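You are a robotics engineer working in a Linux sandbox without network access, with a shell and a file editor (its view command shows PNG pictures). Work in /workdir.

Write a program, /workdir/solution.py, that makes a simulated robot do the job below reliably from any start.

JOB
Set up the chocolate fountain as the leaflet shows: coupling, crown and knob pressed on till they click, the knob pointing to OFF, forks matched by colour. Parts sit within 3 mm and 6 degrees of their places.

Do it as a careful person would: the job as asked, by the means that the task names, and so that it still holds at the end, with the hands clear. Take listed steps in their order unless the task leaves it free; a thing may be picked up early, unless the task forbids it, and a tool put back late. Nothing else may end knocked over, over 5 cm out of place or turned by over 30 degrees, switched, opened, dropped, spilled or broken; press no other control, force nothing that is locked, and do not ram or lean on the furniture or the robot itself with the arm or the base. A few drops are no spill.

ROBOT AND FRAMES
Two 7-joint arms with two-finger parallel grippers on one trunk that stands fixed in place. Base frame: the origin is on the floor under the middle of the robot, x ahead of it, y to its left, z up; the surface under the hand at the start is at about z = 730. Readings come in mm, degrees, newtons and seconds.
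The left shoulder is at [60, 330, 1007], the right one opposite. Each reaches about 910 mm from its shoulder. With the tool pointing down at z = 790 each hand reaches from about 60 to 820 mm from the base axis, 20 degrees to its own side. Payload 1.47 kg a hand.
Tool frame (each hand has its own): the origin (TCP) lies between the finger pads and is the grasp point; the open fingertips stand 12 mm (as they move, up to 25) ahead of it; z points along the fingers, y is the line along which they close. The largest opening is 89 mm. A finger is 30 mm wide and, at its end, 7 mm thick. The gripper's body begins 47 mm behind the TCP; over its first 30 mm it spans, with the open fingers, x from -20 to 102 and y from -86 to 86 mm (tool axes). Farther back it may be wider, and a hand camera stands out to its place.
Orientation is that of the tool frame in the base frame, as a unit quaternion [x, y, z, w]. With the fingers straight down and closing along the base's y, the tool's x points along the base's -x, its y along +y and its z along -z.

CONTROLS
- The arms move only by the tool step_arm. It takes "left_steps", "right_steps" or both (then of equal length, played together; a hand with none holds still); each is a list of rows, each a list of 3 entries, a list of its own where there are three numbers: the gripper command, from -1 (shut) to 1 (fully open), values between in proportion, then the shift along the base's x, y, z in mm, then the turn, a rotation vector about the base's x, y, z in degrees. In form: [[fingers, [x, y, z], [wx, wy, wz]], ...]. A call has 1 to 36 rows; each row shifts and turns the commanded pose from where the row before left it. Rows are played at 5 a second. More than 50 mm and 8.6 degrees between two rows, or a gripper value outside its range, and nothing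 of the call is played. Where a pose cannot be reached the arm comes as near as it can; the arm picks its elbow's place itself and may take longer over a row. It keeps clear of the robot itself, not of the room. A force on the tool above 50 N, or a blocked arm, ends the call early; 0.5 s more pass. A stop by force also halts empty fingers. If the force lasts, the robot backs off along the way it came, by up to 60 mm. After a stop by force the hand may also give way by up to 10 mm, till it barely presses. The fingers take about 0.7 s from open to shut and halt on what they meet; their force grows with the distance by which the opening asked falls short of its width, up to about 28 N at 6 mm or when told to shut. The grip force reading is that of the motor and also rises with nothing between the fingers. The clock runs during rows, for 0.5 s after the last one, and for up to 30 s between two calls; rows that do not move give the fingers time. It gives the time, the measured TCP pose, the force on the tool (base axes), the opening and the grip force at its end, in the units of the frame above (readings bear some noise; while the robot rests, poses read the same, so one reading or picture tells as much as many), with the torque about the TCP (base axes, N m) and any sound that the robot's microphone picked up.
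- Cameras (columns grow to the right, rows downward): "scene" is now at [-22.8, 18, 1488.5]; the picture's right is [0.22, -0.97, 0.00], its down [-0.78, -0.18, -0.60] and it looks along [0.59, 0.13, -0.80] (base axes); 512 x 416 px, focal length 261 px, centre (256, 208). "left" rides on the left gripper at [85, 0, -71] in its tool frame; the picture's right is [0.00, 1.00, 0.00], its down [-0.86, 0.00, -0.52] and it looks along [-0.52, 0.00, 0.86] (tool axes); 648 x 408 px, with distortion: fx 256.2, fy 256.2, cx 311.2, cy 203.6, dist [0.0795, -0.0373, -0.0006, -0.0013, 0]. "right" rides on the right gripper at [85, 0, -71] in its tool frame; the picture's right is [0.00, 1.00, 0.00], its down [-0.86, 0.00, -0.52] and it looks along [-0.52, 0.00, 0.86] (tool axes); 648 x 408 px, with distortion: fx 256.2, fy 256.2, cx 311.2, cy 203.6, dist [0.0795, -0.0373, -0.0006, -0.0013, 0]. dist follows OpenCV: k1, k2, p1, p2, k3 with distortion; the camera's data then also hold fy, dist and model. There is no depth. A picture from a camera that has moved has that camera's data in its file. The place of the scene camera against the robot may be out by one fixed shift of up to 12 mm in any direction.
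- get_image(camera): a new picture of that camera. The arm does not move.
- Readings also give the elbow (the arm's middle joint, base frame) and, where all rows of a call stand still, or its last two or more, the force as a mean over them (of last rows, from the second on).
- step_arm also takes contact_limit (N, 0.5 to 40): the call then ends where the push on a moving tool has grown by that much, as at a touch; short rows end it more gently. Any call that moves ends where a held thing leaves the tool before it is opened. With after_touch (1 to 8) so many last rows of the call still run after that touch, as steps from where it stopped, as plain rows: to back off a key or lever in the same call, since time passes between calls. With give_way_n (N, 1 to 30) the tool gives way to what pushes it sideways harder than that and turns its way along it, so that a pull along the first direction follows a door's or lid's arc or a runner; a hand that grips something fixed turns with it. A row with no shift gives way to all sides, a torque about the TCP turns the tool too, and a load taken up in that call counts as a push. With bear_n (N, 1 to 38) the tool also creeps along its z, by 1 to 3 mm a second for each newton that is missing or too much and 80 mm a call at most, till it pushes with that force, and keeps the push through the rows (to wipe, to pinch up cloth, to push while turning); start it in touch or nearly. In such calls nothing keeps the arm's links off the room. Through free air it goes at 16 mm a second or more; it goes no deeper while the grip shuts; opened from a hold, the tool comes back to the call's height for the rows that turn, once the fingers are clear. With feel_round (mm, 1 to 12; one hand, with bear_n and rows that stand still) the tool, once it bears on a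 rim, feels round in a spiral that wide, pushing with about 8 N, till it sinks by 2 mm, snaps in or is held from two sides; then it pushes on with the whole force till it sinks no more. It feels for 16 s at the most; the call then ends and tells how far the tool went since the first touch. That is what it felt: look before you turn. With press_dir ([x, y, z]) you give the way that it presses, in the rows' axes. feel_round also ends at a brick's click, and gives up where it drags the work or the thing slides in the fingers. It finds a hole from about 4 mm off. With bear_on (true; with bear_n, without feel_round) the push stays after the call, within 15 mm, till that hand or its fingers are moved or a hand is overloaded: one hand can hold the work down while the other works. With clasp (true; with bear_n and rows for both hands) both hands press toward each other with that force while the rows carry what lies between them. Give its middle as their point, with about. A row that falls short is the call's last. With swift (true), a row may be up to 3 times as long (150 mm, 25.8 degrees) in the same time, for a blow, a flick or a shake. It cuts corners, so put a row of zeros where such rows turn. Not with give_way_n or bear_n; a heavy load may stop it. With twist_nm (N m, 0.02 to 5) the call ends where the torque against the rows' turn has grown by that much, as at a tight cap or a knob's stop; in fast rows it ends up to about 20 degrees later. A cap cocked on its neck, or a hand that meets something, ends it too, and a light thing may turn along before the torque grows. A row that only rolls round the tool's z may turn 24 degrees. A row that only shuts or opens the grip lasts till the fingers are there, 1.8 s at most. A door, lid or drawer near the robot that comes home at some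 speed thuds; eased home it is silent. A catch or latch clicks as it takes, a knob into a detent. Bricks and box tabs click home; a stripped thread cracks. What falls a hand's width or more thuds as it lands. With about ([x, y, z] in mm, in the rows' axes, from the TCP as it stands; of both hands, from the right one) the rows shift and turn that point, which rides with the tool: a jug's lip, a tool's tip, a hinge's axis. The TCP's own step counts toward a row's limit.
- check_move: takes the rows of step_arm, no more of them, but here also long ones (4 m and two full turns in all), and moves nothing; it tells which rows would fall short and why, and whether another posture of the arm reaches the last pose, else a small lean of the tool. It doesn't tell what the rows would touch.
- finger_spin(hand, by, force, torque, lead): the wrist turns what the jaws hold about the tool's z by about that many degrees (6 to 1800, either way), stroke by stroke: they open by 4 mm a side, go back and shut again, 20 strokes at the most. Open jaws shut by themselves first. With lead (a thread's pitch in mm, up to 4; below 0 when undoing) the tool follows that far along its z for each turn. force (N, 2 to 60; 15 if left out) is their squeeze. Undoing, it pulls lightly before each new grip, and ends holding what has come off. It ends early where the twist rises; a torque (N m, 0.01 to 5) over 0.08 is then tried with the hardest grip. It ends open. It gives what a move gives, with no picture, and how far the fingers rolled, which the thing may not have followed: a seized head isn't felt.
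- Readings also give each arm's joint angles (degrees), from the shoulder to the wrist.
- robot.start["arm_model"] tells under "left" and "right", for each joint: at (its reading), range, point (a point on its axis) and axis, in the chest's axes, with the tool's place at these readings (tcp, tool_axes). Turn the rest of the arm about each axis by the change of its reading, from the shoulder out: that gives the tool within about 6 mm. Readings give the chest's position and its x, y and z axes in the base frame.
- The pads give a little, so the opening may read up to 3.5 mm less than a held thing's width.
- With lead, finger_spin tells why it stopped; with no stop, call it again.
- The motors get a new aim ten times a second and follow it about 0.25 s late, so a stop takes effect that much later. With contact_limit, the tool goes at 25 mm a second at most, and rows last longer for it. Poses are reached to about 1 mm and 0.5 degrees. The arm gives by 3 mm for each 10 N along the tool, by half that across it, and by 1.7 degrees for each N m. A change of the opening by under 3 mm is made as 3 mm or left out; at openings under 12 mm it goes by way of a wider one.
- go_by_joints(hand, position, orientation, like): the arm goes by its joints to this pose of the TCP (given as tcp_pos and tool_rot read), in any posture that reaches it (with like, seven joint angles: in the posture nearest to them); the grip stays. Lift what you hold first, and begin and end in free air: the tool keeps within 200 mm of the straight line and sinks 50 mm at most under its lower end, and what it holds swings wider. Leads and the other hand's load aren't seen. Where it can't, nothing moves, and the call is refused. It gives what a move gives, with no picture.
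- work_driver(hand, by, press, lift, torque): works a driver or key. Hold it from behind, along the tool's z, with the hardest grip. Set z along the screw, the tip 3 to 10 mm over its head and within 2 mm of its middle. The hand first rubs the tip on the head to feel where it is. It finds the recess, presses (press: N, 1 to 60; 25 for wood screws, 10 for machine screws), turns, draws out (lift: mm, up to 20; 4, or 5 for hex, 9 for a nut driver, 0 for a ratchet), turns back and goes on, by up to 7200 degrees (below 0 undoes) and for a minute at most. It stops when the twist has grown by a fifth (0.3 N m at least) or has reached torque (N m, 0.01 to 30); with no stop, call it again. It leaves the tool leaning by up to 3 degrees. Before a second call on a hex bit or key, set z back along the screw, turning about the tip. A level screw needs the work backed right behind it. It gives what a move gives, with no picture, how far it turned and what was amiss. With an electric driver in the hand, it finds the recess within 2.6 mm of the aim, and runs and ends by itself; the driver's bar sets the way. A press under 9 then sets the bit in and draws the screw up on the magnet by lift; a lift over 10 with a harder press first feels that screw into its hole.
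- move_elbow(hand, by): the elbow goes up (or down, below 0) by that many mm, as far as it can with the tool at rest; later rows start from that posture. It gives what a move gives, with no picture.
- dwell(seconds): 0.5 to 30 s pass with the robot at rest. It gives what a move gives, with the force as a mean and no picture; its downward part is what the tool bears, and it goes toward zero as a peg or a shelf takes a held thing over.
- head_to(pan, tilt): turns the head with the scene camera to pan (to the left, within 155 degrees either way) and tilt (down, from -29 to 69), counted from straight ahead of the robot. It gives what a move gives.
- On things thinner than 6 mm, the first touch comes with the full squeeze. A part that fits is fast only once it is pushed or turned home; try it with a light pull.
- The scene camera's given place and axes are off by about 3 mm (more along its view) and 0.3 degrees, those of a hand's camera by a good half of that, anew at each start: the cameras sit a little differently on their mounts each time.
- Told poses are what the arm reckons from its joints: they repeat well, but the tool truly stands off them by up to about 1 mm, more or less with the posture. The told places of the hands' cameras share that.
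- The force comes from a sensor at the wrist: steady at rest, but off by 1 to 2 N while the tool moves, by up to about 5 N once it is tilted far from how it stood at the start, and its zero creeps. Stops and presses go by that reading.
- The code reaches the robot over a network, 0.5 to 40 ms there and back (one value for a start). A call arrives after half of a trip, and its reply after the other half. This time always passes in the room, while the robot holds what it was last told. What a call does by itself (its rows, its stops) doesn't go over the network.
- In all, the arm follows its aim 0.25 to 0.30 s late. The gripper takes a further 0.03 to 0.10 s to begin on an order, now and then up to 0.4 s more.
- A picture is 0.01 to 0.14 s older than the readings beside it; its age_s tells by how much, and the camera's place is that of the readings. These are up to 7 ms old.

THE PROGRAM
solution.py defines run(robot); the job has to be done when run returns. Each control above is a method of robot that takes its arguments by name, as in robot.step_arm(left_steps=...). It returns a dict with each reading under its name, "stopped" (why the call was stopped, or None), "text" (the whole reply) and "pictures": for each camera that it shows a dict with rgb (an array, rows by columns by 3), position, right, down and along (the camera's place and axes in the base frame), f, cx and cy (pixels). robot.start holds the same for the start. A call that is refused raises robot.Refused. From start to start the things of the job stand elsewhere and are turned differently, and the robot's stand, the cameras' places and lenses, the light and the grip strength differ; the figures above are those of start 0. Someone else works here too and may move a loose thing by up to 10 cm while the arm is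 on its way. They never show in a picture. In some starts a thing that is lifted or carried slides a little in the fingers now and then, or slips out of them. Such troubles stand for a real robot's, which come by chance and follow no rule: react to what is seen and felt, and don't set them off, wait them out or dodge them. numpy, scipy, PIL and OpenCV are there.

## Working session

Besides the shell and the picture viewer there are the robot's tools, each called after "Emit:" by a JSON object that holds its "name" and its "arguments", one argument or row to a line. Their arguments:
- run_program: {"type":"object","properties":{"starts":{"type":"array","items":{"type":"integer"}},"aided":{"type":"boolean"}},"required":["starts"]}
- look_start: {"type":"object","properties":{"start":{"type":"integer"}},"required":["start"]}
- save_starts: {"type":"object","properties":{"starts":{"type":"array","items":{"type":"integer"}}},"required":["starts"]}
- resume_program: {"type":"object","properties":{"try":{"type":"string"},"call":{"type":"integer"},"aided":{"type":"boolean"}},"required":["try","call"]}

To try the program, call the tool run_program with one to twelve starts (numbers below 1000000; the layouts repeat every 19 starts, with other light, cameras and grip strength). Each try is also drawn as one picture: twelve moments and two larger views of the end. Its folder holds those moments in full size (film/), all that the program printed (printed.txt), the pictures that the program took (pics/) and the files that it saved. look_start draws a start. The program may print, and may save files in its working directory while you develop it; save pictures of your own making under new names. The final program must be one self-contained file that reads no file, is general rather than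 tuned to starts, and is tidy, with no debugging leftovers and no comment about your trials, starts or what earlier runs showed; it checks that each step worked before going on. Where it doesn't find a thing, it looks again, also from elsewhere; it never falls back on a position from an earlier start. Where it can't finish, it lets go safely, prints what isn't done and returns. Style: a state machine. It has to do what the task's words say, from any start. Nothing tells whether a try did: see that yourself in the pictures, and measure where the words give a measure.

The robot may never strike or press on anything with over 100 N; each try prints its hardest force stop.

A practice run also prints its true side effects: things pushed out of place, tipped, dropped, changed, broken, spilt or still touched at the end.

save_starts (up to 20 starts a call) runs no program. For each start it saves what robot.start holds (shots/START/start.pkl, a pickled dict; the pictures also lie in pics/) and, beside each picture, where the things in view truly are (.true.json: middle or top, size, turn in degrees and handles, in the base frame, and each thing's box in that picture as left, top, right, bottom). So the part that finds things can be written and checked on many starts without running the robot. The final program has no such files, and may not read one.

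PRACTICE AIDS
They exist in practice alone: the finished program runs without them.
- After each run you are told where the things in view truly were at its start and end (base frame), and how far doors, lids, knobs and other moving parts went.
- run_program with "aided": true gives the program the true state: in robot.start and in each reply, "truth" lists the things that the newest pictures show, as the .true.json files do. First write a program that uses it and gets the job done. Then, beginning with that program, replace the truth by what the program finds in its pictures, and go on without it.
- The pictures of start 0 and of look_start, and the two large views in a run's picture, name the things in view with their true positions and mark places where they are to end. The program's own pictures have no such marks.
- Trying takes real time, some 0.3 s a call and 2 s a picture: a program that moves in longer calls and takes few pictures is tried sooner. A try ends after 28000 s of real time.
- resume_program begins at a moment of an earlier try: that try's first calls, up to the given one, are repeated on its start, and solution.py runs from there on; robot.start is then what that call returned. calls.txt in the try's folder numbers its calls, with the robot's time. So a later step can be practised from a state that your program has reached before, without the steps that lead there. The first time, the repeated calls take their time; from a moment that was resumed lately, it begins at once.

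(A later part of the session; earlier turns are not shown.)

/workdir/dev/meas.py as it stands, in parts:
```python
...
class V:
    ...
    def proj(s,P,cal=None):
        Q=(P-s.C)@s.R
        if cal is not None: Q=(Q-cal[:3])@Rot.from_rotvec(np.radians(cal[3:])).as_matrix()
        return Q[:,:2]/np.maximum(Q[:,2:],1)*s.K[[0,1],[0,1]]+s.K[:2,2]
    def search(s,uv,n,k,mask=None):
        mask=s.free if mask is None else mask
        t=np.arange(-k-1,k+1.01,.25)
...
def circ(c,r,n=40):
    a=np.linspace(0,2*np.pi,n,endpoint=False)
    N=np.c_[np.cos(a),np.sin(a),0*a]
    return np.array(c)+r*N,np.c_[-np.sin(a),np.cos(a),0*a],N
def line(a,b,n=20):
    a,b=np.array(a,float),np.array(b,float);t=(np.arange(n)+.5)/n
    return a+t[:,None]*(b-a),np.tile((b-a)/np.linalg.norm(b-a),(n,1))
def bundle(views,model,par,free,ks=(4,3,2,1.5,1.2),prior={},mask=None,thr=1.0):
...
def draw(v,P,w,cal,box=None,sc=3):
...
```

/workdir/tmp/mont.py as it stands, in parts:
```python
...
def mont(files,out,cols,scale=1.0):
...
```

View /workdir/tmp/a.png

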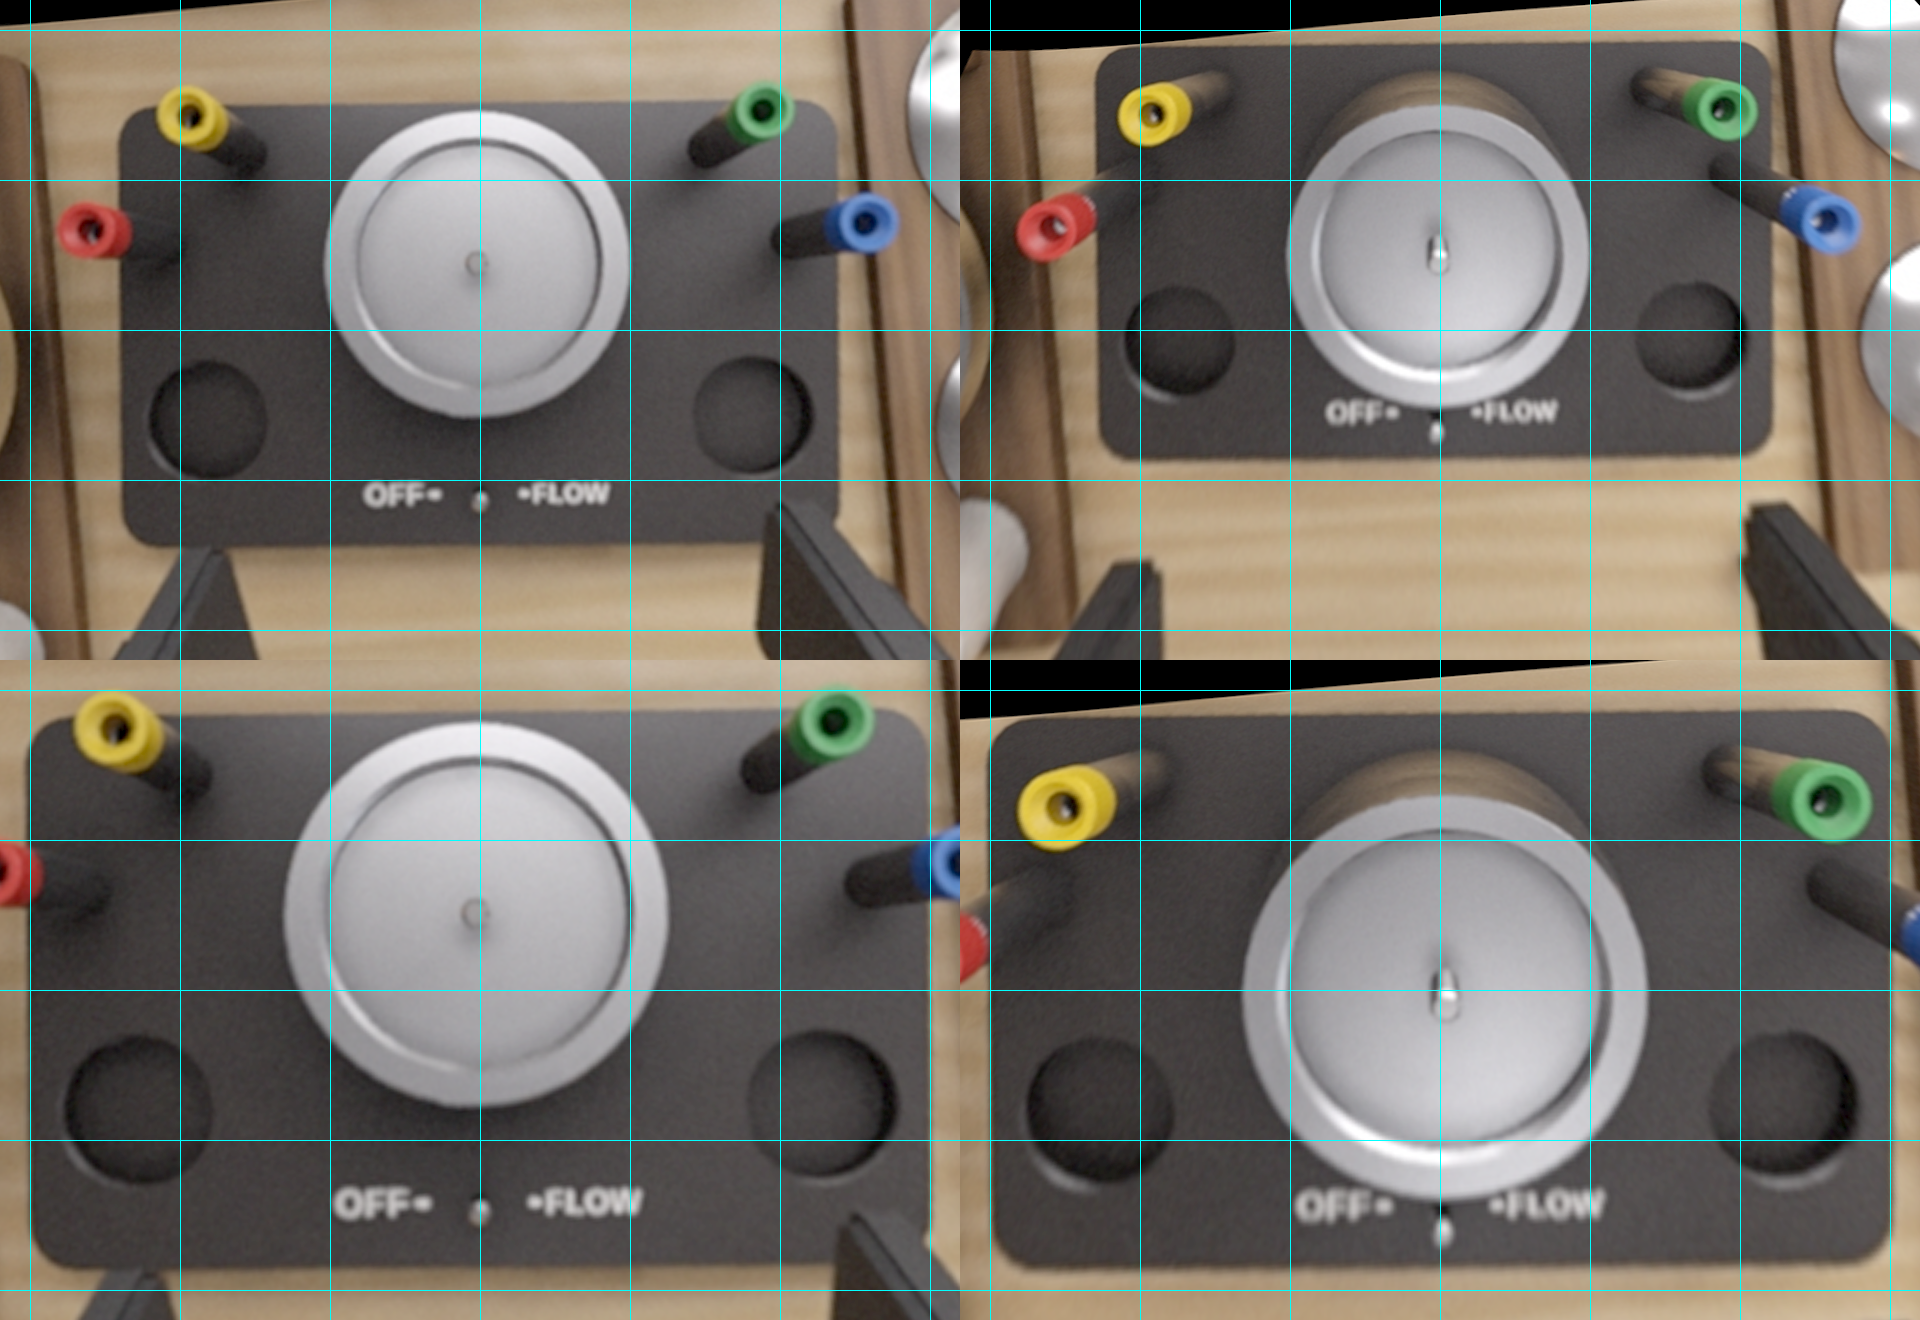

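```bash
cd /workdir/dev && cat > mbase.py <<'EOF'
from meas import *
import sys,json
sys.path.insert(0,'../tmp'); from mont import mont
def model(q,v):
    a=np.radians(q['yaw']); Rb=np.array([[np.cos(a),-np.sin(a),0],[np.sin(a),np.cos(a),0],[0,0,1]]); c=np.array([q['x'],q['y'],730])
    E=(v.C-c)@Rb
    Ps,Ts,ws=[],[],[]
    def add(P,T,w=1,occ=True):
        w=np.ones(len(P))*w
        if occ:
            for z in np.arange(20,67,6.):
                t=(z-P[:,2])/(E[2]-P[:,2]); X=P+t[:,None]*(E-P)
                w=w*~((t>0)&(np.hypot(X[:,0],X[:,1])<53))
        Ps.append(P);Ts.append(T);ws.append(w)
    P,T,N=circ([0,0,q['zd']],q['Rd'],80); add(P,T,1,False)
    P,T,N=circ([0,0,q['zd']],q['R1'],60); add(P,T,.6,False)
    P,T,N=circ([0,0,q['zs']],q['rs'],12); add(P,T,.5*(((E-P)*N).sum(1)<0),False)
    P,T,N=circ([0,0,q['zf']],q['rs'],12); add(P,T,.5*(((E-P)*N).sum(1)>20),False)
    for sg in(1,-1):
        for k in 'ab':
            cc=[q['tx'+k],sg*q['ty'+k]]
            P,T,N=circ(cc+[q['zt']],q['rt'],24); add(P,T,1*(((E-P)*N).sum(1)<10))
            P,T,N=circ(cc+[q['zb']],q['rt'],24); add(P,T,1*(((E-P)*N).sum(1)>10))
        P,T,N=circ([q['wx'],sg*q['wy'],q['zp']],q['rw'],40); add(P,T,.7)
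        add(*line([q['x0']+15,sg*q['hy'],q['zp']],[q['x1']-15,sg*q['hy'],q['zp']],30),sg*E[1]<140)
    add(*line([q['x0'],-135,q['zp']],[q['x0'],135,q['zp']],40),E[0]>-105)
    add(*line([q['x1'],-135,q['zp']],[q['x1'],135,q['zp']],40),E[0]<60)
    P,T,N=circ([q['kx'],0,q['zk']],q['rk'],10); add(P,T,.5)
    return np.vstack(Ps)@Rb.T+c,np.vstack(Ts)@Rb.T,np.concatenate(ws),np.array([q['c%d'%i] for i in range(6)])
G=dict(zd=66,Rd=50,R1=41,zs=72,rs=3.5,zf=60,txa=50,tya=95,txb=12.5,tyb=128,zt=72,rt=10,zb=62,wx=-62,wy=114,rw=24.5,zp=20,x0=-115,x1=70,hy=150,kx=-95,zk=32,rk=3)
if __name__=='__main__':
  out=[]
  for s in range(12,19):
    vs=[V(f'../runs/007_start{s}/base{i}.pkl') for i in range(5)]
    t=vs[0].truth['fountain base']; a=np.radians(t['yaw']+90)
    q=dict(G,x=t['centre'][0]+22.5*np.cos(a),y=t['centre'][1]+22.5*np.sin(a),yaw=t['yaw']+90,**{'c%d'%i:0 for i in range(6)})
    pose=['x','y','yaw']+['c%d'%i for i in range(6)]
    pr={'c%d'%i:(0,[3,3,5,.2,.2,.2][i]) for i in range(6)}
    q,m=bundle(vs,model,q,pose,(7,5,4,3),pr)
    q,m=bundle(vs,model,q,pose+[k for k in G if k!='zp'],(3,2,2,1.5,1.2),pr)
    out.append(q); print(s,round(m,3),t['centre'],t['yaw']+90,np.round([q['x']-22.5*np.cos(a),q['y']-22.5*np.sin(a)],1),np.round([q[k] for k in pose[2:]],2))
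    if s==12: mont([draw(v,model(q,v)[0],*model(q,v)[2:],box=(120,20,520,280),sc=2) for v in (vs[0],vs[1],vs[3],vs[4])],'../tmp/a.png',2)
  for k in G: print(k,np.round([q[k] for q in out],1),round(np.median([q[k] for q in out]),2))
  json.dump(out,open('mbase.json','w'))
EOF
time python3 mbase.py
```

```text
12 0.195 [569.0, 159.0, 766.0] -5.0 [569.5 159.1] [-3.94  0.03 -0.42 -0.82 -0.    0.21 -0.48]
13 0.184 [571.0, 73.0, 766.0] -3.0 [569.9  71.4] [-3.1  -0.18 -0.59  2.03 -0.11  0.15 -0.07]
14 0.189 [642.0, 207.0, 766.0] 3.0 [643.4 207.4] [ 2.54  1.81  0.37 -0.8  -0.23 -0.28  0.08]
15 0.173 [499.0, 65.0, 766.0] 0.0 [499.   64.4] [ 0.21  1.62  1.69  0.14 -0.09  0.02 -0.11]
16 0.178 [497.0, 160.0, 766.0] -5.0 [496.5 161.7] [-4.51 -1.46 -0.97 10.01  0.24  0.16 -0.27]
17 0.166 [512.0, 168.0, 766.0] 1.0 [514.2 167.1] [ 0.86  0.17  0.28 -2.67 -0.01  0.12  0.04]
18 0.181 [430.0, 169.0, 766.0] 0.0 [431.1 169.2] [-0.05 -1.77  1.43 -0.46 -0.05  0.27 -0.38]
zd [66.7 65.8 65.3 65.9 64.4 66.9 66.3] 65.91
Rd [52.5 51.8 52.  51.6 50.6 52.5 52.5] 52.04
R1 [43.5 40.  40.8 40.7 40.  41.4 41.2] 40.83
zs [71.9 70.9 71.9 72.6 69.8 72.3 72.8] 71.94
rs [4.1 4.  2.3 2.6 3.9 4.1 2.7] 3.88
zf [61.5 60.5 59.  59.4 59.4 65.3 59.6] 59.62
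txa [50.3 49.6 49.8 49.5 48.7 50.4 50.3] 49.84
tya [96.5 94.9 95.5 95.  93.3 96.6 96.5] 95.52
txb [12.2 12.3 12.1 12.  11.8 12.3 12.2] 12.15
tyb [130.6 128.5 129.4 128.7 126.3 130.8 130.8] 129.4
zt [73.  72.4 71.8 72.2 70.7 73.5 72.8] 72.44
rt [9.5 9.3 9.5 9.4 9.2 9.5 9.6] 9.52
zb [62.8 61.9 62.1 62.5 61.1 63.5 63.1] 62.54
wx [-61.4 -60.6 -61.4 -61.3 -59.5 -61.9 -61.9] -61.39
wy [113.9 112.3 112.5 112.5 110.1 114.4 114.1] 112.53
rw [24.8 24.4 24.6 24.4 24.1 24.8 24.9] 24.57
zp [20 20 20 20 20 20 20] 20.0
x0 [-115.3 -113.9 -114.6 -114.5 -111.8 -116.  -116. ] -114.59
x1 [70.7 69.2 69.8 69.6 68.2 70.9 70.5] 69.81
hy [150.8 148.5 149.3 149.1 145.8 151.5 151.2] 149.28
kx [-93.5 -92.1 -92.6 -92.2 -90.5 -92.  -93.8] -92.24
zk [30.5 31.  30.8 31.3 30.7 30.7 31.1] 30.76
rk [3.2 3.1 3.1 2.8 2.8 1.5 2.9] 2.89
real	1m13.993s
user	1m40.949s
sys	0m0.201s
```

View /workdir/tmp/a.png

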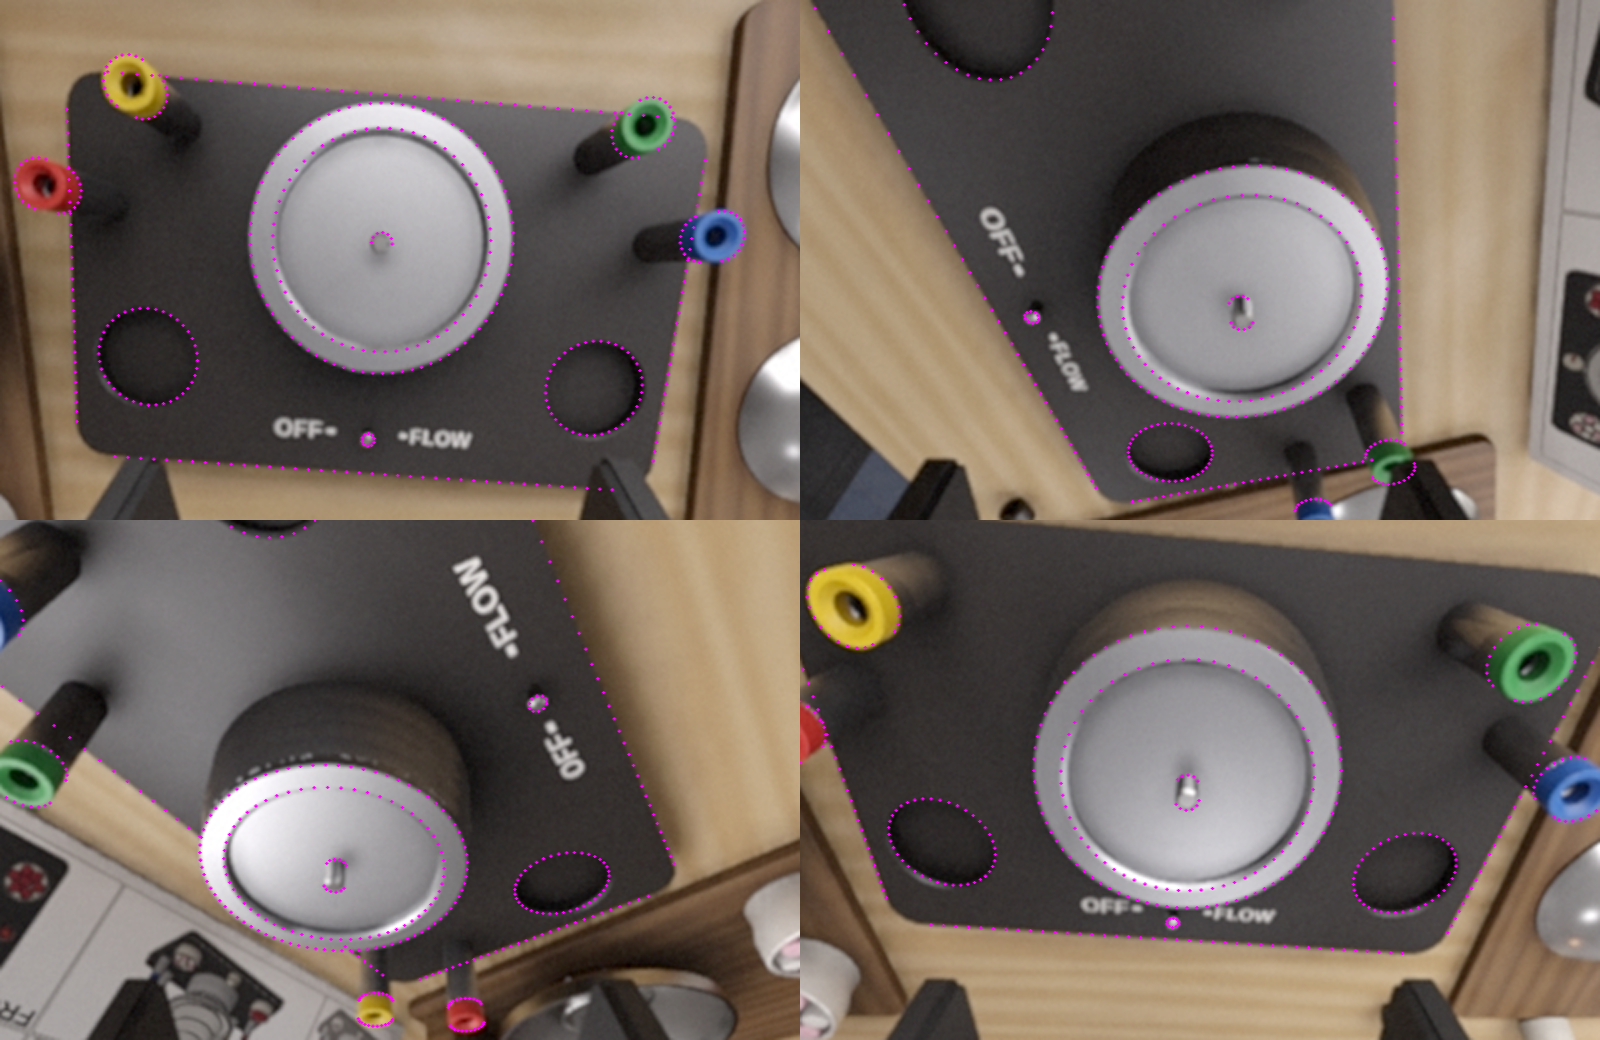

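```bash
cd /workdir/dev && python3 - <<'EOF'
import re
s=open('meas.py').read()
s=s.replace("""        if cal is not None: Q=(Q-cal[:3])@Rot.from_rotvec(np.radians(cal[3:])).as_matrix()
""","""        if cal is not None:
            Q=(Q-cal[:3])@Rot.from_rotvec(np.radians(cal[3:6])).as_matrix()
            if len(cal)>6: Q=Q*[1+cal[6]/100,1+cal[6]/100,1]
""")
open('meas.py','w').write(s)
s=open('mbase.py').read()
s=s.replace("range(6)])\nG=","range(7)])\nG=")
open('mbase.py','w').write(s)
EOF
cat > mbase2.py <<'EOF'
from mbase import *
O=json.load(open('mbase.json'))
G.update(zd=66,Rd=52.2,R1=41,zs=72,rs=3.3,zf=60,txa=50,tya=96,txb=12.2,tyb=130,zt=72.3,rt=9.55,zb=62.5,wx=-61.6,wy=113.2,rw=24.7,kx=-92.8,zk=31)
out=[]
for s,o in zip(range(12,19),O):
    vs=[V(f'../runs/007_start{s}/base{i}.pkl') for i in range(5)]
    q=dict(o,**G,c6=0)
    pose=['x','y','yaw']+['c%d'%i for i in range(7)]
    pr={'c%d'%i:(0,[3,3,5,.3,.3,.3,3][i]) for i in range(7)}
    q,m=bundle(vs,model,q,pose,(4,3,2),pr)
    q,m=bundle(vs,model,q,pose+[k for k in G if k not in('hy',)],(2,1.5,1.2),pr)
    t=vs[0].truth['fountain base']; a=np.radians(q['yaw'])
    out.append(q); print(s,round(m,3),t['centre'],t['yaw']+90,np.round([q['x']-22.5*np.cos(a),q['y']-22.5*np.sin(a)],1),np.round([q[k] for k in pose[2:]],2))
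for k in G: print(k,np.round([q[k] for q in out],1),round(np.median([q[k] for q in out]),2))
json.dump(out,open('mbase2.json','w'))
EOF
time python3 mbase2.py
```

```text
12 0.212 [569.0, 159.0, 766.0] -5.0 [569.5 158.7] [-3.93  0.01 -0.69 -0.31 -0.03  0.22 -0.49  0.29]
13 0.194 [571.0, 73.0, 766.0] -3.0 [570.1  71.4] [-3.1  -0.2  -0.5  -0.67 -0.14  0.15 -0.07  0.23]
14 0.184 [642.0, 207.0, 766.0] 3.0 [643.5 207.6] [ 2.55  1.81  0.42 -1.75 -0.23 -0.28  0.07  0.07]
15 0.179 [499.0, 65.0, 766.0] 0.0 [499.2  64.4] [ 0.22  1.62  1.96 -1.   -0.08  0.02 -0.11 -0.21]
16 0.192 [497.0, 160.0, 766.0] -5.0 [497.1 161.5] [-4.51 -1.49 -0.29  4.94  0.26  0.16 -0.27 -0.2 ]
17 0.171 [512.0, 168.0, 766.0] 1.0 [514.  167.1] [ 0.86  0.16 -0.11 -1.23 -0.04  0.12  0.05  0.3 ]
18 0.178 [430.0, 169.0, 766.0] 0.0 [430.9 169.2] [-0.04 -1.74  1.02  0.85 -0.08  0.27 -0.4   0.36]
zd [66.3 65.8 65.3 66.1 64.7 66.6 66. ] 66.02
Rd [52.3 52.4 52.3 51.9 52.  52.  52.1] 52.08
R1 [40.4 40.5 41.  41.  40.8 41.  40.9] 40.89
zs [71.7 70.9 71.8 72.8 70.2 72.2 72.5] 71.83
rs [4.1 4.1 2.3 2.7 4.  3.8 2.7] 3.75
zf [61.2 60.6 58.9 59.5 59.5 61.4 59.5] 59.55
txa [50.  50.2 50.  49.8 50.1 49.9 49.9] 50.04
tya [96.2 96.  95.9 95.6 95.8 95.7 95.7] 95.84
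txb [12.  12.4 12.2 12.1 12.1 12.2 12.1] 12.15
tyb [130.1 130.  129.9 129.6 129.7 129.6 129.6] 129.75
zt [72.8 72.6 71.8 72.5 71.2 73.2 72.5] 72.5
rt [9.4 9.4 9.6 9.4 9.4 9.5 9.5] 9.44
zb [62.4 61.8 62.1 62.7 61.2 63.3 62.8] 62.37
wx [-61.2 -61.2 -61.7 -61.7 -61.1 -61.3 -61.6] -61.28
wy [113.3 113.4 113.  113.2 113.2 113.2 113.3] 113.24
rw [24.7 24.6 24.7 24.5 24.8 24.6 24.6] 24.64
zp [20.1 19.7 19.6 20.1 18.8 20.3 19.8] 19.76
x0 [-114.8 -115.1 -115.2 -115.2 -115.  -114.9 -115.2] -115.09
x1 [70.2 69.9 70.1 70.  70.2 70.1 69.9] 70.13
hy [150 150 150 150 150 150 150] 150.0
kx [-93.1 -93.1 -93.  -92.9 -93.1 -92.9 -92.9] -92.97
zk [30.5 30.6 30.6 31.3 29.9 31.3 31.2] 30.61
rk [3.1 3.1 3.1 2.8 2.9 3.  2.9] 2.97
real	0m51.129s
user	1m8.934s
sys	0m0.199s
```

```bash
cd /workdir/dev && cat > mfing.py <<'EOF'
from meas import *
import sys,json
sys.path.insert(0,'../tmp'); from mont import mont
O=json.load(open('mbase2.json'))
def toolpose(v):
    h=v.p['cam']; r=v.p['read']
    return np.array(r[h+'_tcp_pos']),Rot.from_quat(r[h+'_tool_rot']).as_matrix(),r[h+'_opening']
def model(q,v):
    p,R,o=toolpose(v); h=o/2
    # tool pose from the camera pose itself
    Ps,Ts=[],[]
    for s in(1,-1):
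        for a,b,n in (([11,h,q['zt']],[-11,h,q['zt2']],14),([q['xf'],h,7],[q['xf2'],h,-20],24),([16,h+3.5,q['z3']],[16,h+6.5,q['z3']],5),([16,h+q['y4'],10],[16,h+q['y42'],-2],10)):
            P,T=line(np.array(a)*[1,s,1],np.array(b)*[1,s,1],n); Ps.append(P);Ts.append(T)
    P=np.vstack(Ps);T=np.vstack(Ts)
    cal=v.cal if 'c0' not in q else np.array([q['c0'],q['c1'],q['c2'],0,0,0])
    return P@R.T+p,T@R.T,np.ones(len(P)),cal
F=dict(zt=11,zt2=11,xf=-15,xf2=-15,z3=12,y4=7.5,y42=7.5)
al=np.ones((408,648),bool)
if __name__=='__main__':
  res=[];VS={}
  for s,o in zip(range(12,19),O):
    vs=[V(f'../runs/007_start{s}/{n}.pkl') for n in ('sv2left','sv3left','ras0','base0','basin0')]
    for v in vs: v.cal=np.array([o['c%d'%i] for i in range(6)])
    q,m=bundle(vs,model,F,list(F),(5,3,2,1.5),mask=al,thr=3); res.append(q); VS[s]=vs
    print(s,round(m,2),{k:round(x,2) for k,x in q.items()})
  v=vs[0];p,R,o=toolpose(v);print((v.C-p)@R,R.T@v.R)
  M={k:round(float(np.mean([q[k] for q in res])),2) for k in F};print(M)
  for s,o in zip(range(12,19),O):
    for v in VS[s][:3]:
      q,m=bundle([v],model,dict(M,c0=0,c1=0,c2=0),['c0','c1','c2'],(9,6,4,2,1.5),mask=al,thr=3)
      print(s,round(m,2),np.round([q['c%d'%i] for i in range(3)],2),np.round([o['c0']+np.radians(o['c4'])*110,o['c1']-np.radians(o['c3'])*110,o['c2']],2))
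  mont([draw(v,model(q,v)[0],*model(q,v)[2:],box=(100,230,520,408),sc=4)],'../tmp/a.png',2)
EOF
time python3 mfing.py
```

```text
12 0.14 {'zt': np.float64(10.24), 'zt2': np.float64(10.57), 'xf': np.float64(-15.26), 'xf2': np.float64(-15.68), 'z3': np.float64(9.31), 'y4': np.float64(6.48), 'y42': np.float64(6.59)}
13 0.13 {'zt': np.float64(11.91), 'zt2': np.float64(11.9), 'xf': np.float64(-16.03), 'xf2': np.float64(-15.93), 'z3': np.float64(9.55), 'y4': np.float64(6.08), 'y42': np.float64(6.3)}
14 0.43 {'zt': np.float64(10.7), 'zt2': np.float64(10.64), 'xf': np.float64(-13.08), 'xf2': np.float64(-12.01), 'z3': np.float64(11.87), 'y4': np.float64(8.54), 'y42': np.float64(8.52)}
15 0.08 {'zt': np.float64(12.49), 'zt2': np.float64(12.57), 'xf': np.float64(-16.45), 'xf2': np.float64(-16.49), 'z3': np.float64(9.89), 'y4': np.float64(5.99), 'y42': np.float64(6.12)}
16 0.32 {'zt': np.float64(14.61), 'zt2': np.float64(9.56), 'xf': np.float64(-16.3), 'xf2': np.float64(-16.22), 'z3': np.float64(10.99), 'y4': np.float64(7.99), 'y42': np.float64(8.04)}
17 0.19 {'zt': np.float64(10.79), 'zt2': np.float64(10.49), 'xf': np.float64(-12.65), 'xf2': np.float64(-12.62), 'z3': np.float64(11.29), 'y4': np.float64(8.33), 'y42': np.float64(8.35)}
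18 0.2 {'zt': np.float64(10.53), 'zt2': np.float64(10.19), 'xf': np.float64(-12.79), 'xf2': np.float64(-12.01), 'z3': np.float64(11.42), 'y4': np.float64(8.17), 'y42': np.float64(8.47)}
[ 8.62609843e+01  6.47870483e-02 -7.01855284e+01] [[ 3.28148487e-04 -8.55436373e-01 -5.17914268e-01]
 [ 1.00000955e+00  2.02406940e-04  3.18034659e-04]
 [-1.64505725e-04 -5.17922872e-01  8.55440822e-01]]
{'zt': 11.61, 'zt2': 10.84, 'xf': -14.65, 'xf2': -14.42, 'z3': 10.62, 'y4': 7.37, 'y42': 7.48}
12 0.05 [-1.15 -1.43 -1.12] [ 0.44 -0.63 -0.31]
12 0.19 [ 0.03 -0.2   1.62] [ 0.44 -0.63 -0.31]
12 0.17 [-0.05 -0.65  2.14] [ 0.44 -0.63 -0.31]
13 0.25 [-1.37 -0.57  0.37] [ 0.1  -0.23 -0.67]
13 0.18 [-1.02  0.25  1.47] [ 0.1  -0.23 -0.67]
13 0.15 [-1.15 -0.06  1.64] [ 0.1  -0.23 -0.67]
14 0.16 [ 1.4   1.99 -0.26] [ 1.27  0.87 -1.75]
14 0.21 [ 1.7   2.11 -0.7 ] [ 1.27  0.87 -1.75]
14 0.12 [ 1.63  2.36 -0.25] [ 1.27  0.87 -1.75]
15 0.28 [ 0.8   1.81 -0.3 ] [ 1.66  2.11 -1.  ]
15 0.14 [ 0.65  2.21 -0.38] [ 1.66  2.11 -1.  ]
15 0.21 [ 0.74  1.89 -0.44] [ 1.66  2.11 -1.  ]
16 0.15 [-0.18 -0.37  4.29] [-1.19 -0.8   4.94]
16 0.17 [ 0.1  -0.64  4.56] [-1.19 -0.8   4.94]
16 0.17 [ 0.11 -0.82  4.49] [-1.19 -0.8   4.94]
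17 0.08 [ 0.61  0.85 -0.35] [ 0.39 -0.03 -1.23]
17 0.29 [0.74 1.12 0.47] [ 0.39 -0.03 -1.23]
17 0.11 [0.19 0.74 0.82] [ 0.39 -0.03 -1.23]
18 0.14 [-0.97  1.92  1.71] [-1.23  1.17  0.85]
18 0.26 [-0.88  1.63  2.3 ] [-1.23  1.17  0.85]
18 0.14 [-1.06  2.02  2.18] [-1.23  1.17  0.85]
real	0m3.219s
user	0m3.073s
sys	0m0.263s
```

View /workdir/tmp/a.png

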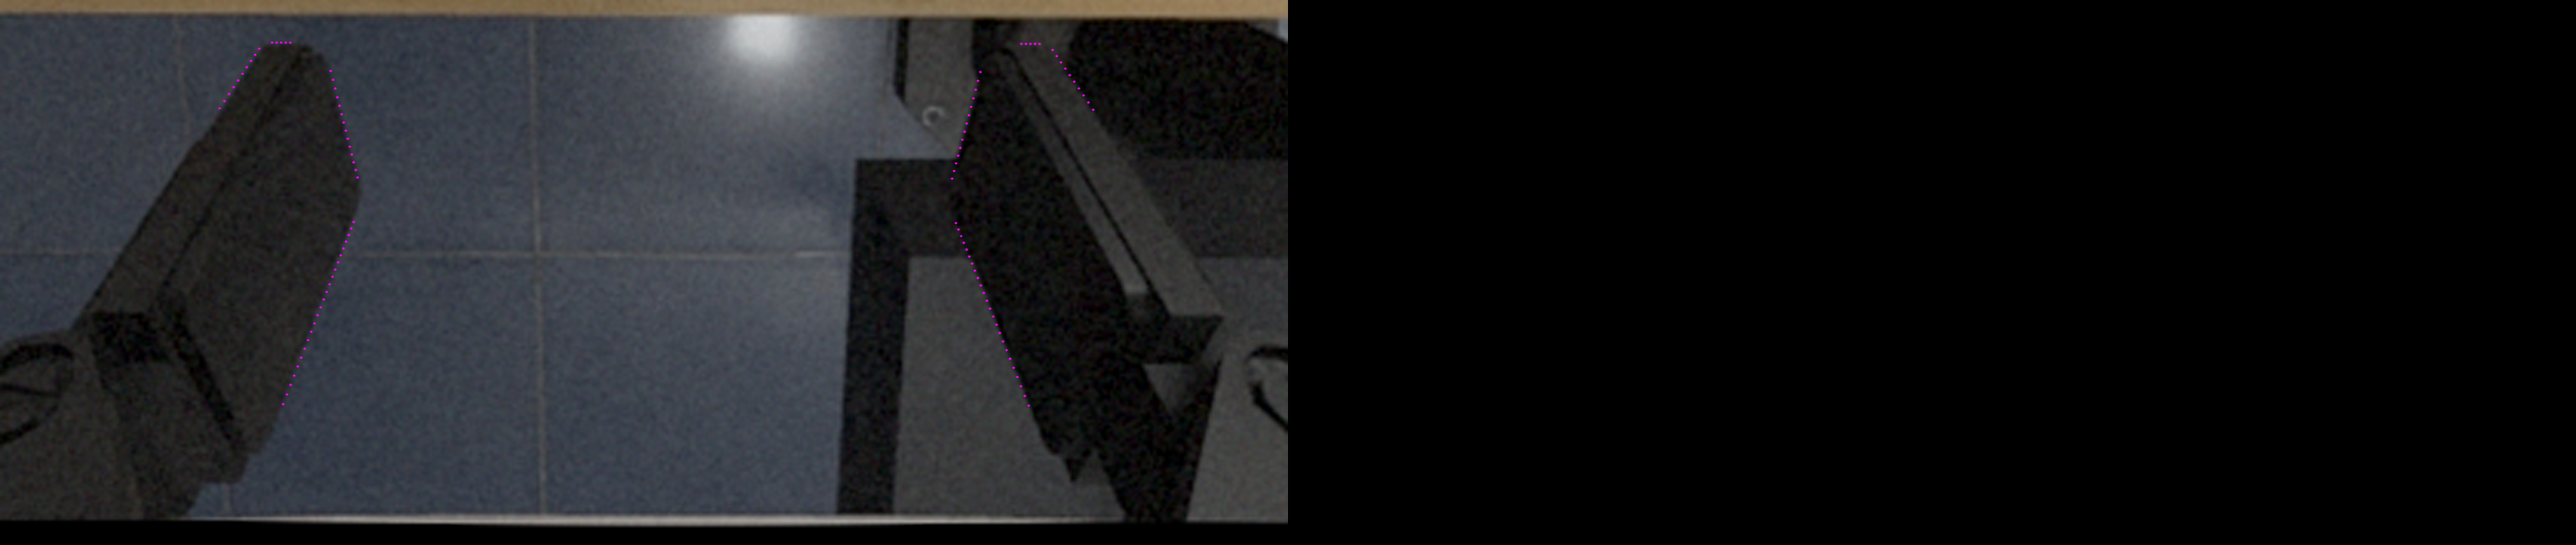

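```bash
cd /workdir/dev && cat > mfing2.py <<'EOF'
from mfing import *
A=[];VS={}
for s in range(19):
  for h in('left','right'):
    d=f'../runs/00{6 if s<12 else 7}_start{s}'
    vs=[V(f'{d}/sv{i}{h}.pkl') for i in (2,3)]
    v=vs[0];p,R,o=toolpose(v); VS[s,h]=vs
    A.append(np.r_[(v.C-p)@R,Rot.from_matrix(R.T@v.R@np.array([[0,-.8554,-.5179],[1,0,0],[0,-.5179,.8554]]).T).as_rotvec(degrees=True),o])
A=np.array(A);np.set_printoptions(suppress=True,precision=2,linewidth=150);print(A[:6],A.mean(0),A.std(0))
M=dict(zt=11,zt2=11,xf=-15,xf2=-15,z3=10.6,y4=7.2,y42=7.2)
for it in range(2):
  C=[];Q=[]
  for key,vs in VS.items():
    cs=[]
    for v in vs:
      best=None
      q,m=bundle([v],model,dict(M,c0=0,c1=0,c2=0),['c0','c1','c2'],(12,8,6,4,2,1.5),mask=al,thr=3)
      cs.append([q['c0'],q['c1'],q['c2'],m]); v.cal=np.array(cs[-1][:3]+[0,0,0])
    C.append(np.ravel(cs))
    q,m=bundle(vs,model,M,list(M),(2,1.5),mask=al,thr=3); Q.append([q[k] for k in M])
  C=np.array(C);Q=np.array(Q);M=dict(zip(M,np.median(Q,0)));print(M,Q.std(0))
print(np.c_[C,A[:,:3]-[85,0,-71]]);print(C.mean(0),np.median(C,0),C.std(0))
EOF
time python3 mfing2.py
```

```text
[[ 84.21   0.99 -72.13  -0.04   0.08  -0.05  88.9 ]
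 [ 85.73  -0.57 -71.29  -0.05   0.1    0.05  88.9 ]
 [ 86.4    0.85 -70.35   0.09   0.08  -0.05  88.8 ]
 [ 84.61   0.22 -71.84   0.09   0.12   0.01  88.8 ]
 [ 84.5   -0.32 -71.45   0.08  -0.09  -0.01  88.8 ]
 [ 86.07  -0.33 -71.16   0.04  -0.05  -0.06  88.8 ]] [ 85.42   0.09 -71.23   0.02   0.07  -0.03  88.84] [0.71 0.67 0.54 0.08 0.08 0.06 0.07]
{'zt': np.float64(11.061935068532929), 'zt2': np.float64(10.992570080422396), 'xf': np.float64(-14.897369133880524), 'xf2': np.float64(-14.945385922411852), 'z3': np.float64(10.11869777684371), 'y4': np.float64(6.919011984834894), 'y42': np.float64(6.918534352661352)} [0.07 0.09 0.27 0.28 0.57 0.33 0.35]
{'zt': np.float64(11.121593307687913), 'zt2': np.float64(11.025034786143014), 'xf': np.float64(-14.781728247580759), 'xf2': np.float64(-14.817191851600327), 'z3': np.float64(9.77164722219024), 'y4': np.float64(6.721342206119012), 'y42': np.float64(6.839348852594739)} [0.16 0.11 0.11 0.16 0.28 0.17 0.15]
[[-1.56 -0.61  2.48  0.11 -0.88 -0.53  2.17  0.16 -0.79  0.99 -1.13]
 [ 0.37  1.97 -1.55  0.13  0.33  1.94 -1.68  0.05  0.73 -0.57 -0.29]
 [-0.94  0.26  4.4   0.15 -0.83 -0.06  4.27  0.2   1.4   0.85  0.65]
 [-1.68 -0.78  3.01  0.12 -1.91 -0.63  3.05  0.18 -0.39  0.22 -0.84]
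 [-0.04  0.76 -2.25  0.15  0.39 -0.69  0.04  0.12 -0.5  -0.32 -0.45]
 [ 0.59  2.25  4.57  0.13  0.25  2.19  4.28  0.16  1.07 -0.33 -0.16]
 [-0.23 -2.38  0.72  0.12 -0.07 -2.11  1.01  0.15 -0.95 -0.96 -1.06]
 [-1.04  2.57  4.97  0.11 -3.6   0.88 -0.86  0.06  1.46 -0.29  0.11]
 [-2.29 -0.66 -0.23  0.1  -0.74 -0.21  3.55  0.23  0.06  1.13 -0.31]
 [ 0.74  1.19 -1.86  0.07  1.1   0.57 -2.65  0.12  0.27 -0.64 -0.68]
 [ 0.72  0.2  -1.    0.12  0.22  0.09 -0.71  0.15 -0.78 -0.79 -0.77]
 [-1.23  1.79 -0.25  0.23 -1.45  2.    0.12  0.14  1.11  0.07 -0.02]
 [ 0.14  0.54  1.3   0.07  0.29  0.33  1.6   0.15  1.18 -0.68  0.05]
 [ 0.02  0.82  1.87  0.22 -1.87 -0.44 -4.29  0.1   0.13  0.62 -0.72]
 [ 1.6  -0.16  0.58  0.21  1.51 -0.04  0.87  0.12  1.23 -0.78  0.35]
 [-1.9   0.26 -0.65  0.17 -2.14  0.49 -0.77  0.04  0.21  0.76 -0.49]
 [ 1.58  1.1   0.2   0.06  1.6   1.15  0.28  0.17  1.38 -0.17  0.88]
 [ 0.04 -0.61  1.82  0.19 -2.07 -2.24 -3.76  0.07  0.11  0.81 -0.7 ]
 [ 1.81 -0.04  1.25  0.12  1.9  -0.14  1.75  0.21  0.06 -1.23 -0.03]
 [ 0.67  1.49  2.38  0.09  0.93  1.71  1.88  0.11  0.92  0.51 -0.1 ]
 [ 0.77 -0.12  1.04  0.12  1.11  0.05  0.77  0.14 -0.56  0.35 -0.75]
 [ 0.05 -0.05  1.67  0.23 -0.1   0.37  1.79  0.16  0.59 -0.49 -0.25]
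 [-0.2   1.07  1.69  0.08 -0.38  1.22  1.47  0.18  1.31  0.83  0.22]
 [-1.57  1.37 -1.15  0.11 -1.67  1.56 -1.42  0.06 -0.09  0.33 -0.94]
 [-2.31 -1.66 -3.7   0.08  0.04  0.26  1.66  0.15  0.22  1.06 -0.28]
 [ 0.17 -0.19  1.92  0.19 -1.91 -2.01 -4.    0.08  0.19 -0.32 -0.7 ]
 [-1.33  0.04  0.64  0.17 -1.03  0.7   1.52  0.16  0.1   1.24 -0.1 ]
 [ 0.69  1.59  4.33  0.13 -1.18  0.15 -1.36  0.06 -0.11 -0.6  -0.71]
 [ 1.32  2.37  0.19  0.13  1.76  2.65 -0.28  0.14  1.62 -0.37  0.67]
 [-0.68 -0.04  1.6   0.12 -0.58 -0.05  1.84  0.07  0.05  0.81 -0.59]
 [ 0.79  2.52 -0.56  0.16  0.65  2.71 -0.4   0.09  0.66  0.66  0.33]
 [ 0.38 -0.26  0.64  0.12  0.07 -0.52  0.59  0.06 -0.25 -0.19 -0.3 ]
 [-0.11 -6.11  0.85  0.09  0.09 -0.27  4.69  0.17  0.43 -0.85  0.23]
 [-0.2   1.76  0.55  0.26 -0.52  1.74  0.33  0.14  0.56  0.36 -0.28]
 [ 2.53  0.12 -6.62  0.1   0.79  1.49  0.46  0.17  1.52  0.13  0.84]
 [-1.25 -1.98  1.28  0.16 -3.13 -4.14 -4.16  0.15  0.18  0.67 -0.42]
 [-0.98 -3.63 -1.83  0.06 -0.92  2.19  2.39  0.17  1.26  0.06  0.81]
 [-2.05 -1.06  1.71  0.11 -1.95 -1.2   1.63  0.06  0.23  0.55 -0.82]]
[-0.17  0.15  0.68  0.13 -0.42  0.29  0.47  0.13] [-0.01  0.16  0.79  0.12 -0.24  0.2   0.68  0.14] [1.19 1.71 2.25 0.05 1.33 1.43 2.25 0.05]
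real	0m10.965s
user	0m10.677s
sys	0m0.512s
```

```bash
cd /workdir/dev
cat > side.py <<'EOF'
from mfing import *
names=dict(tower='fountain tower',auger='fountain auger',knob='control knob',crown='fountain crown',large='large tier',middle='middle tier',coup='drive coupling')
M=dict(zt=11.1,zt2=11.05,xf=-14.9,xf2=-14.9,z3=10,y4=6.9,y42=6.9)
def side(v,c,half,sc,ax=np.array([0,0,1.]),cal=None,g=10):
    d=v.C-c; e=np.cross(ax,d); e/=np.linalg.norm(e)
    Z,X=np.meshgrid(np.arange(half[1],-half[1],-1/sc),np.arange(-half[0],half[0],1/sc),indexing='ij')
    P=c+X.reshape(-1,1)*e+Z.reshape(-1,1)*ax
    uv=v.proj(P,cal).reshape(*X.shape,2).astype(np.float32)
    im=cv2.remap(v.rgb,uv[...,0],uv[...,1],cv2.INTER_CUBIC)[:,:,::-1]; im=np.ascontiguousarray((255*(im/255.)**.6).astype(np.uint8))
    for a in range(-200,201,g):
        for b in range(-200,201,g): cv2.circle(im,(int((a+half[0])*sc),int((half[1]-b)*sc)),1+(a==0 or b==0),(0,255,255),-1)
    print(v.name,'dist',round(np.linalg.norm(d)),'elev',round(np.degrees(np.arcsin(d@ax/np.linalg.norm(d)))))
    return im
if __name__=='__main__':
  ims=[]
  for k,half,sc in (('tower',(40,70),6),('auger',(40,70),6),('large',(62,35),6),('crown',(30,20),12),('knob',(30,20),12),('coup',(30,20),12)):
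    v=V(f'../runs/005_start19/{k}_0.pkl'); t=v.truth[names[k]]; print(t)
    ims.append(side(v,np.array(t['centre']),half,sc))
  mont(ims[:2],'../tmp/a.png',2); mont(ims[2:],'../tmp/b.png',2)
EOF
python3 side.py
```

```text
{'name': 'fountain tower', 'centre': [480.0, -33.0, 1169.0], 'size': [50.0, 50.0, 125.0], 'yaw': -28.0, 'tilt': 0, 'foot_top_z': [1106.0, 1232.0]}
../runs/005_start19/tower_0.pkl dist 157 elev 0
{'name': 'fountain auger', 'centre': [479.0, -28.0, 1179.0], 'size': [22.0, 22.0, 112.0], 'yaw': -90.0, 'tilt': 1, 'foot_top_z': [1123.0, 1235.0]}
../runs/005_start19/auger_0.pkl dist 153 elev -4
{'name': 'large tier', 'centre': [480.0, -5.0, 1172.0], 'size': [116.0, 116.0, 26.0], 'yaw': -90.0, 'tilt': 0, 'foot_top_z': [1159.0, 1185.0]}
../runs/005_start19/large_0.pkl dist 130 elev -1
{'name': 'fountain crown', 'centre': [480.0, -5.0, 1175.0], 'size': [45.0, 45.0, 18.0], 'yaw': -162.0, 'tilt': 0, 'foot_top_z': [1165.0, 1184.0]}
../runs/005_start19/crown_0.pkl dist 130 elev -2
{'name': 'control knob', 'centre': [481.0, -5.0, 1175.0], 'size': [29.0, 29.0, 18.0], 'yaw': 81.0, 'tilt': 0, 'foot_top_z': [1166.0, 1184.0]}
../runs/005_start19/knob_0.pkl dist 130 elev -2
{'name': 'drive coupling', 'centre': [481.0, -5.0, 1178.0], 'size': [21.0, 21.0, 28.0], 'yaw': 122.0, 'tilt': 90, 'foot_top_z': [1167.0, 1188.0]}
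../runs/005_start19/coup_0.pkl dist 130 elev -4
```

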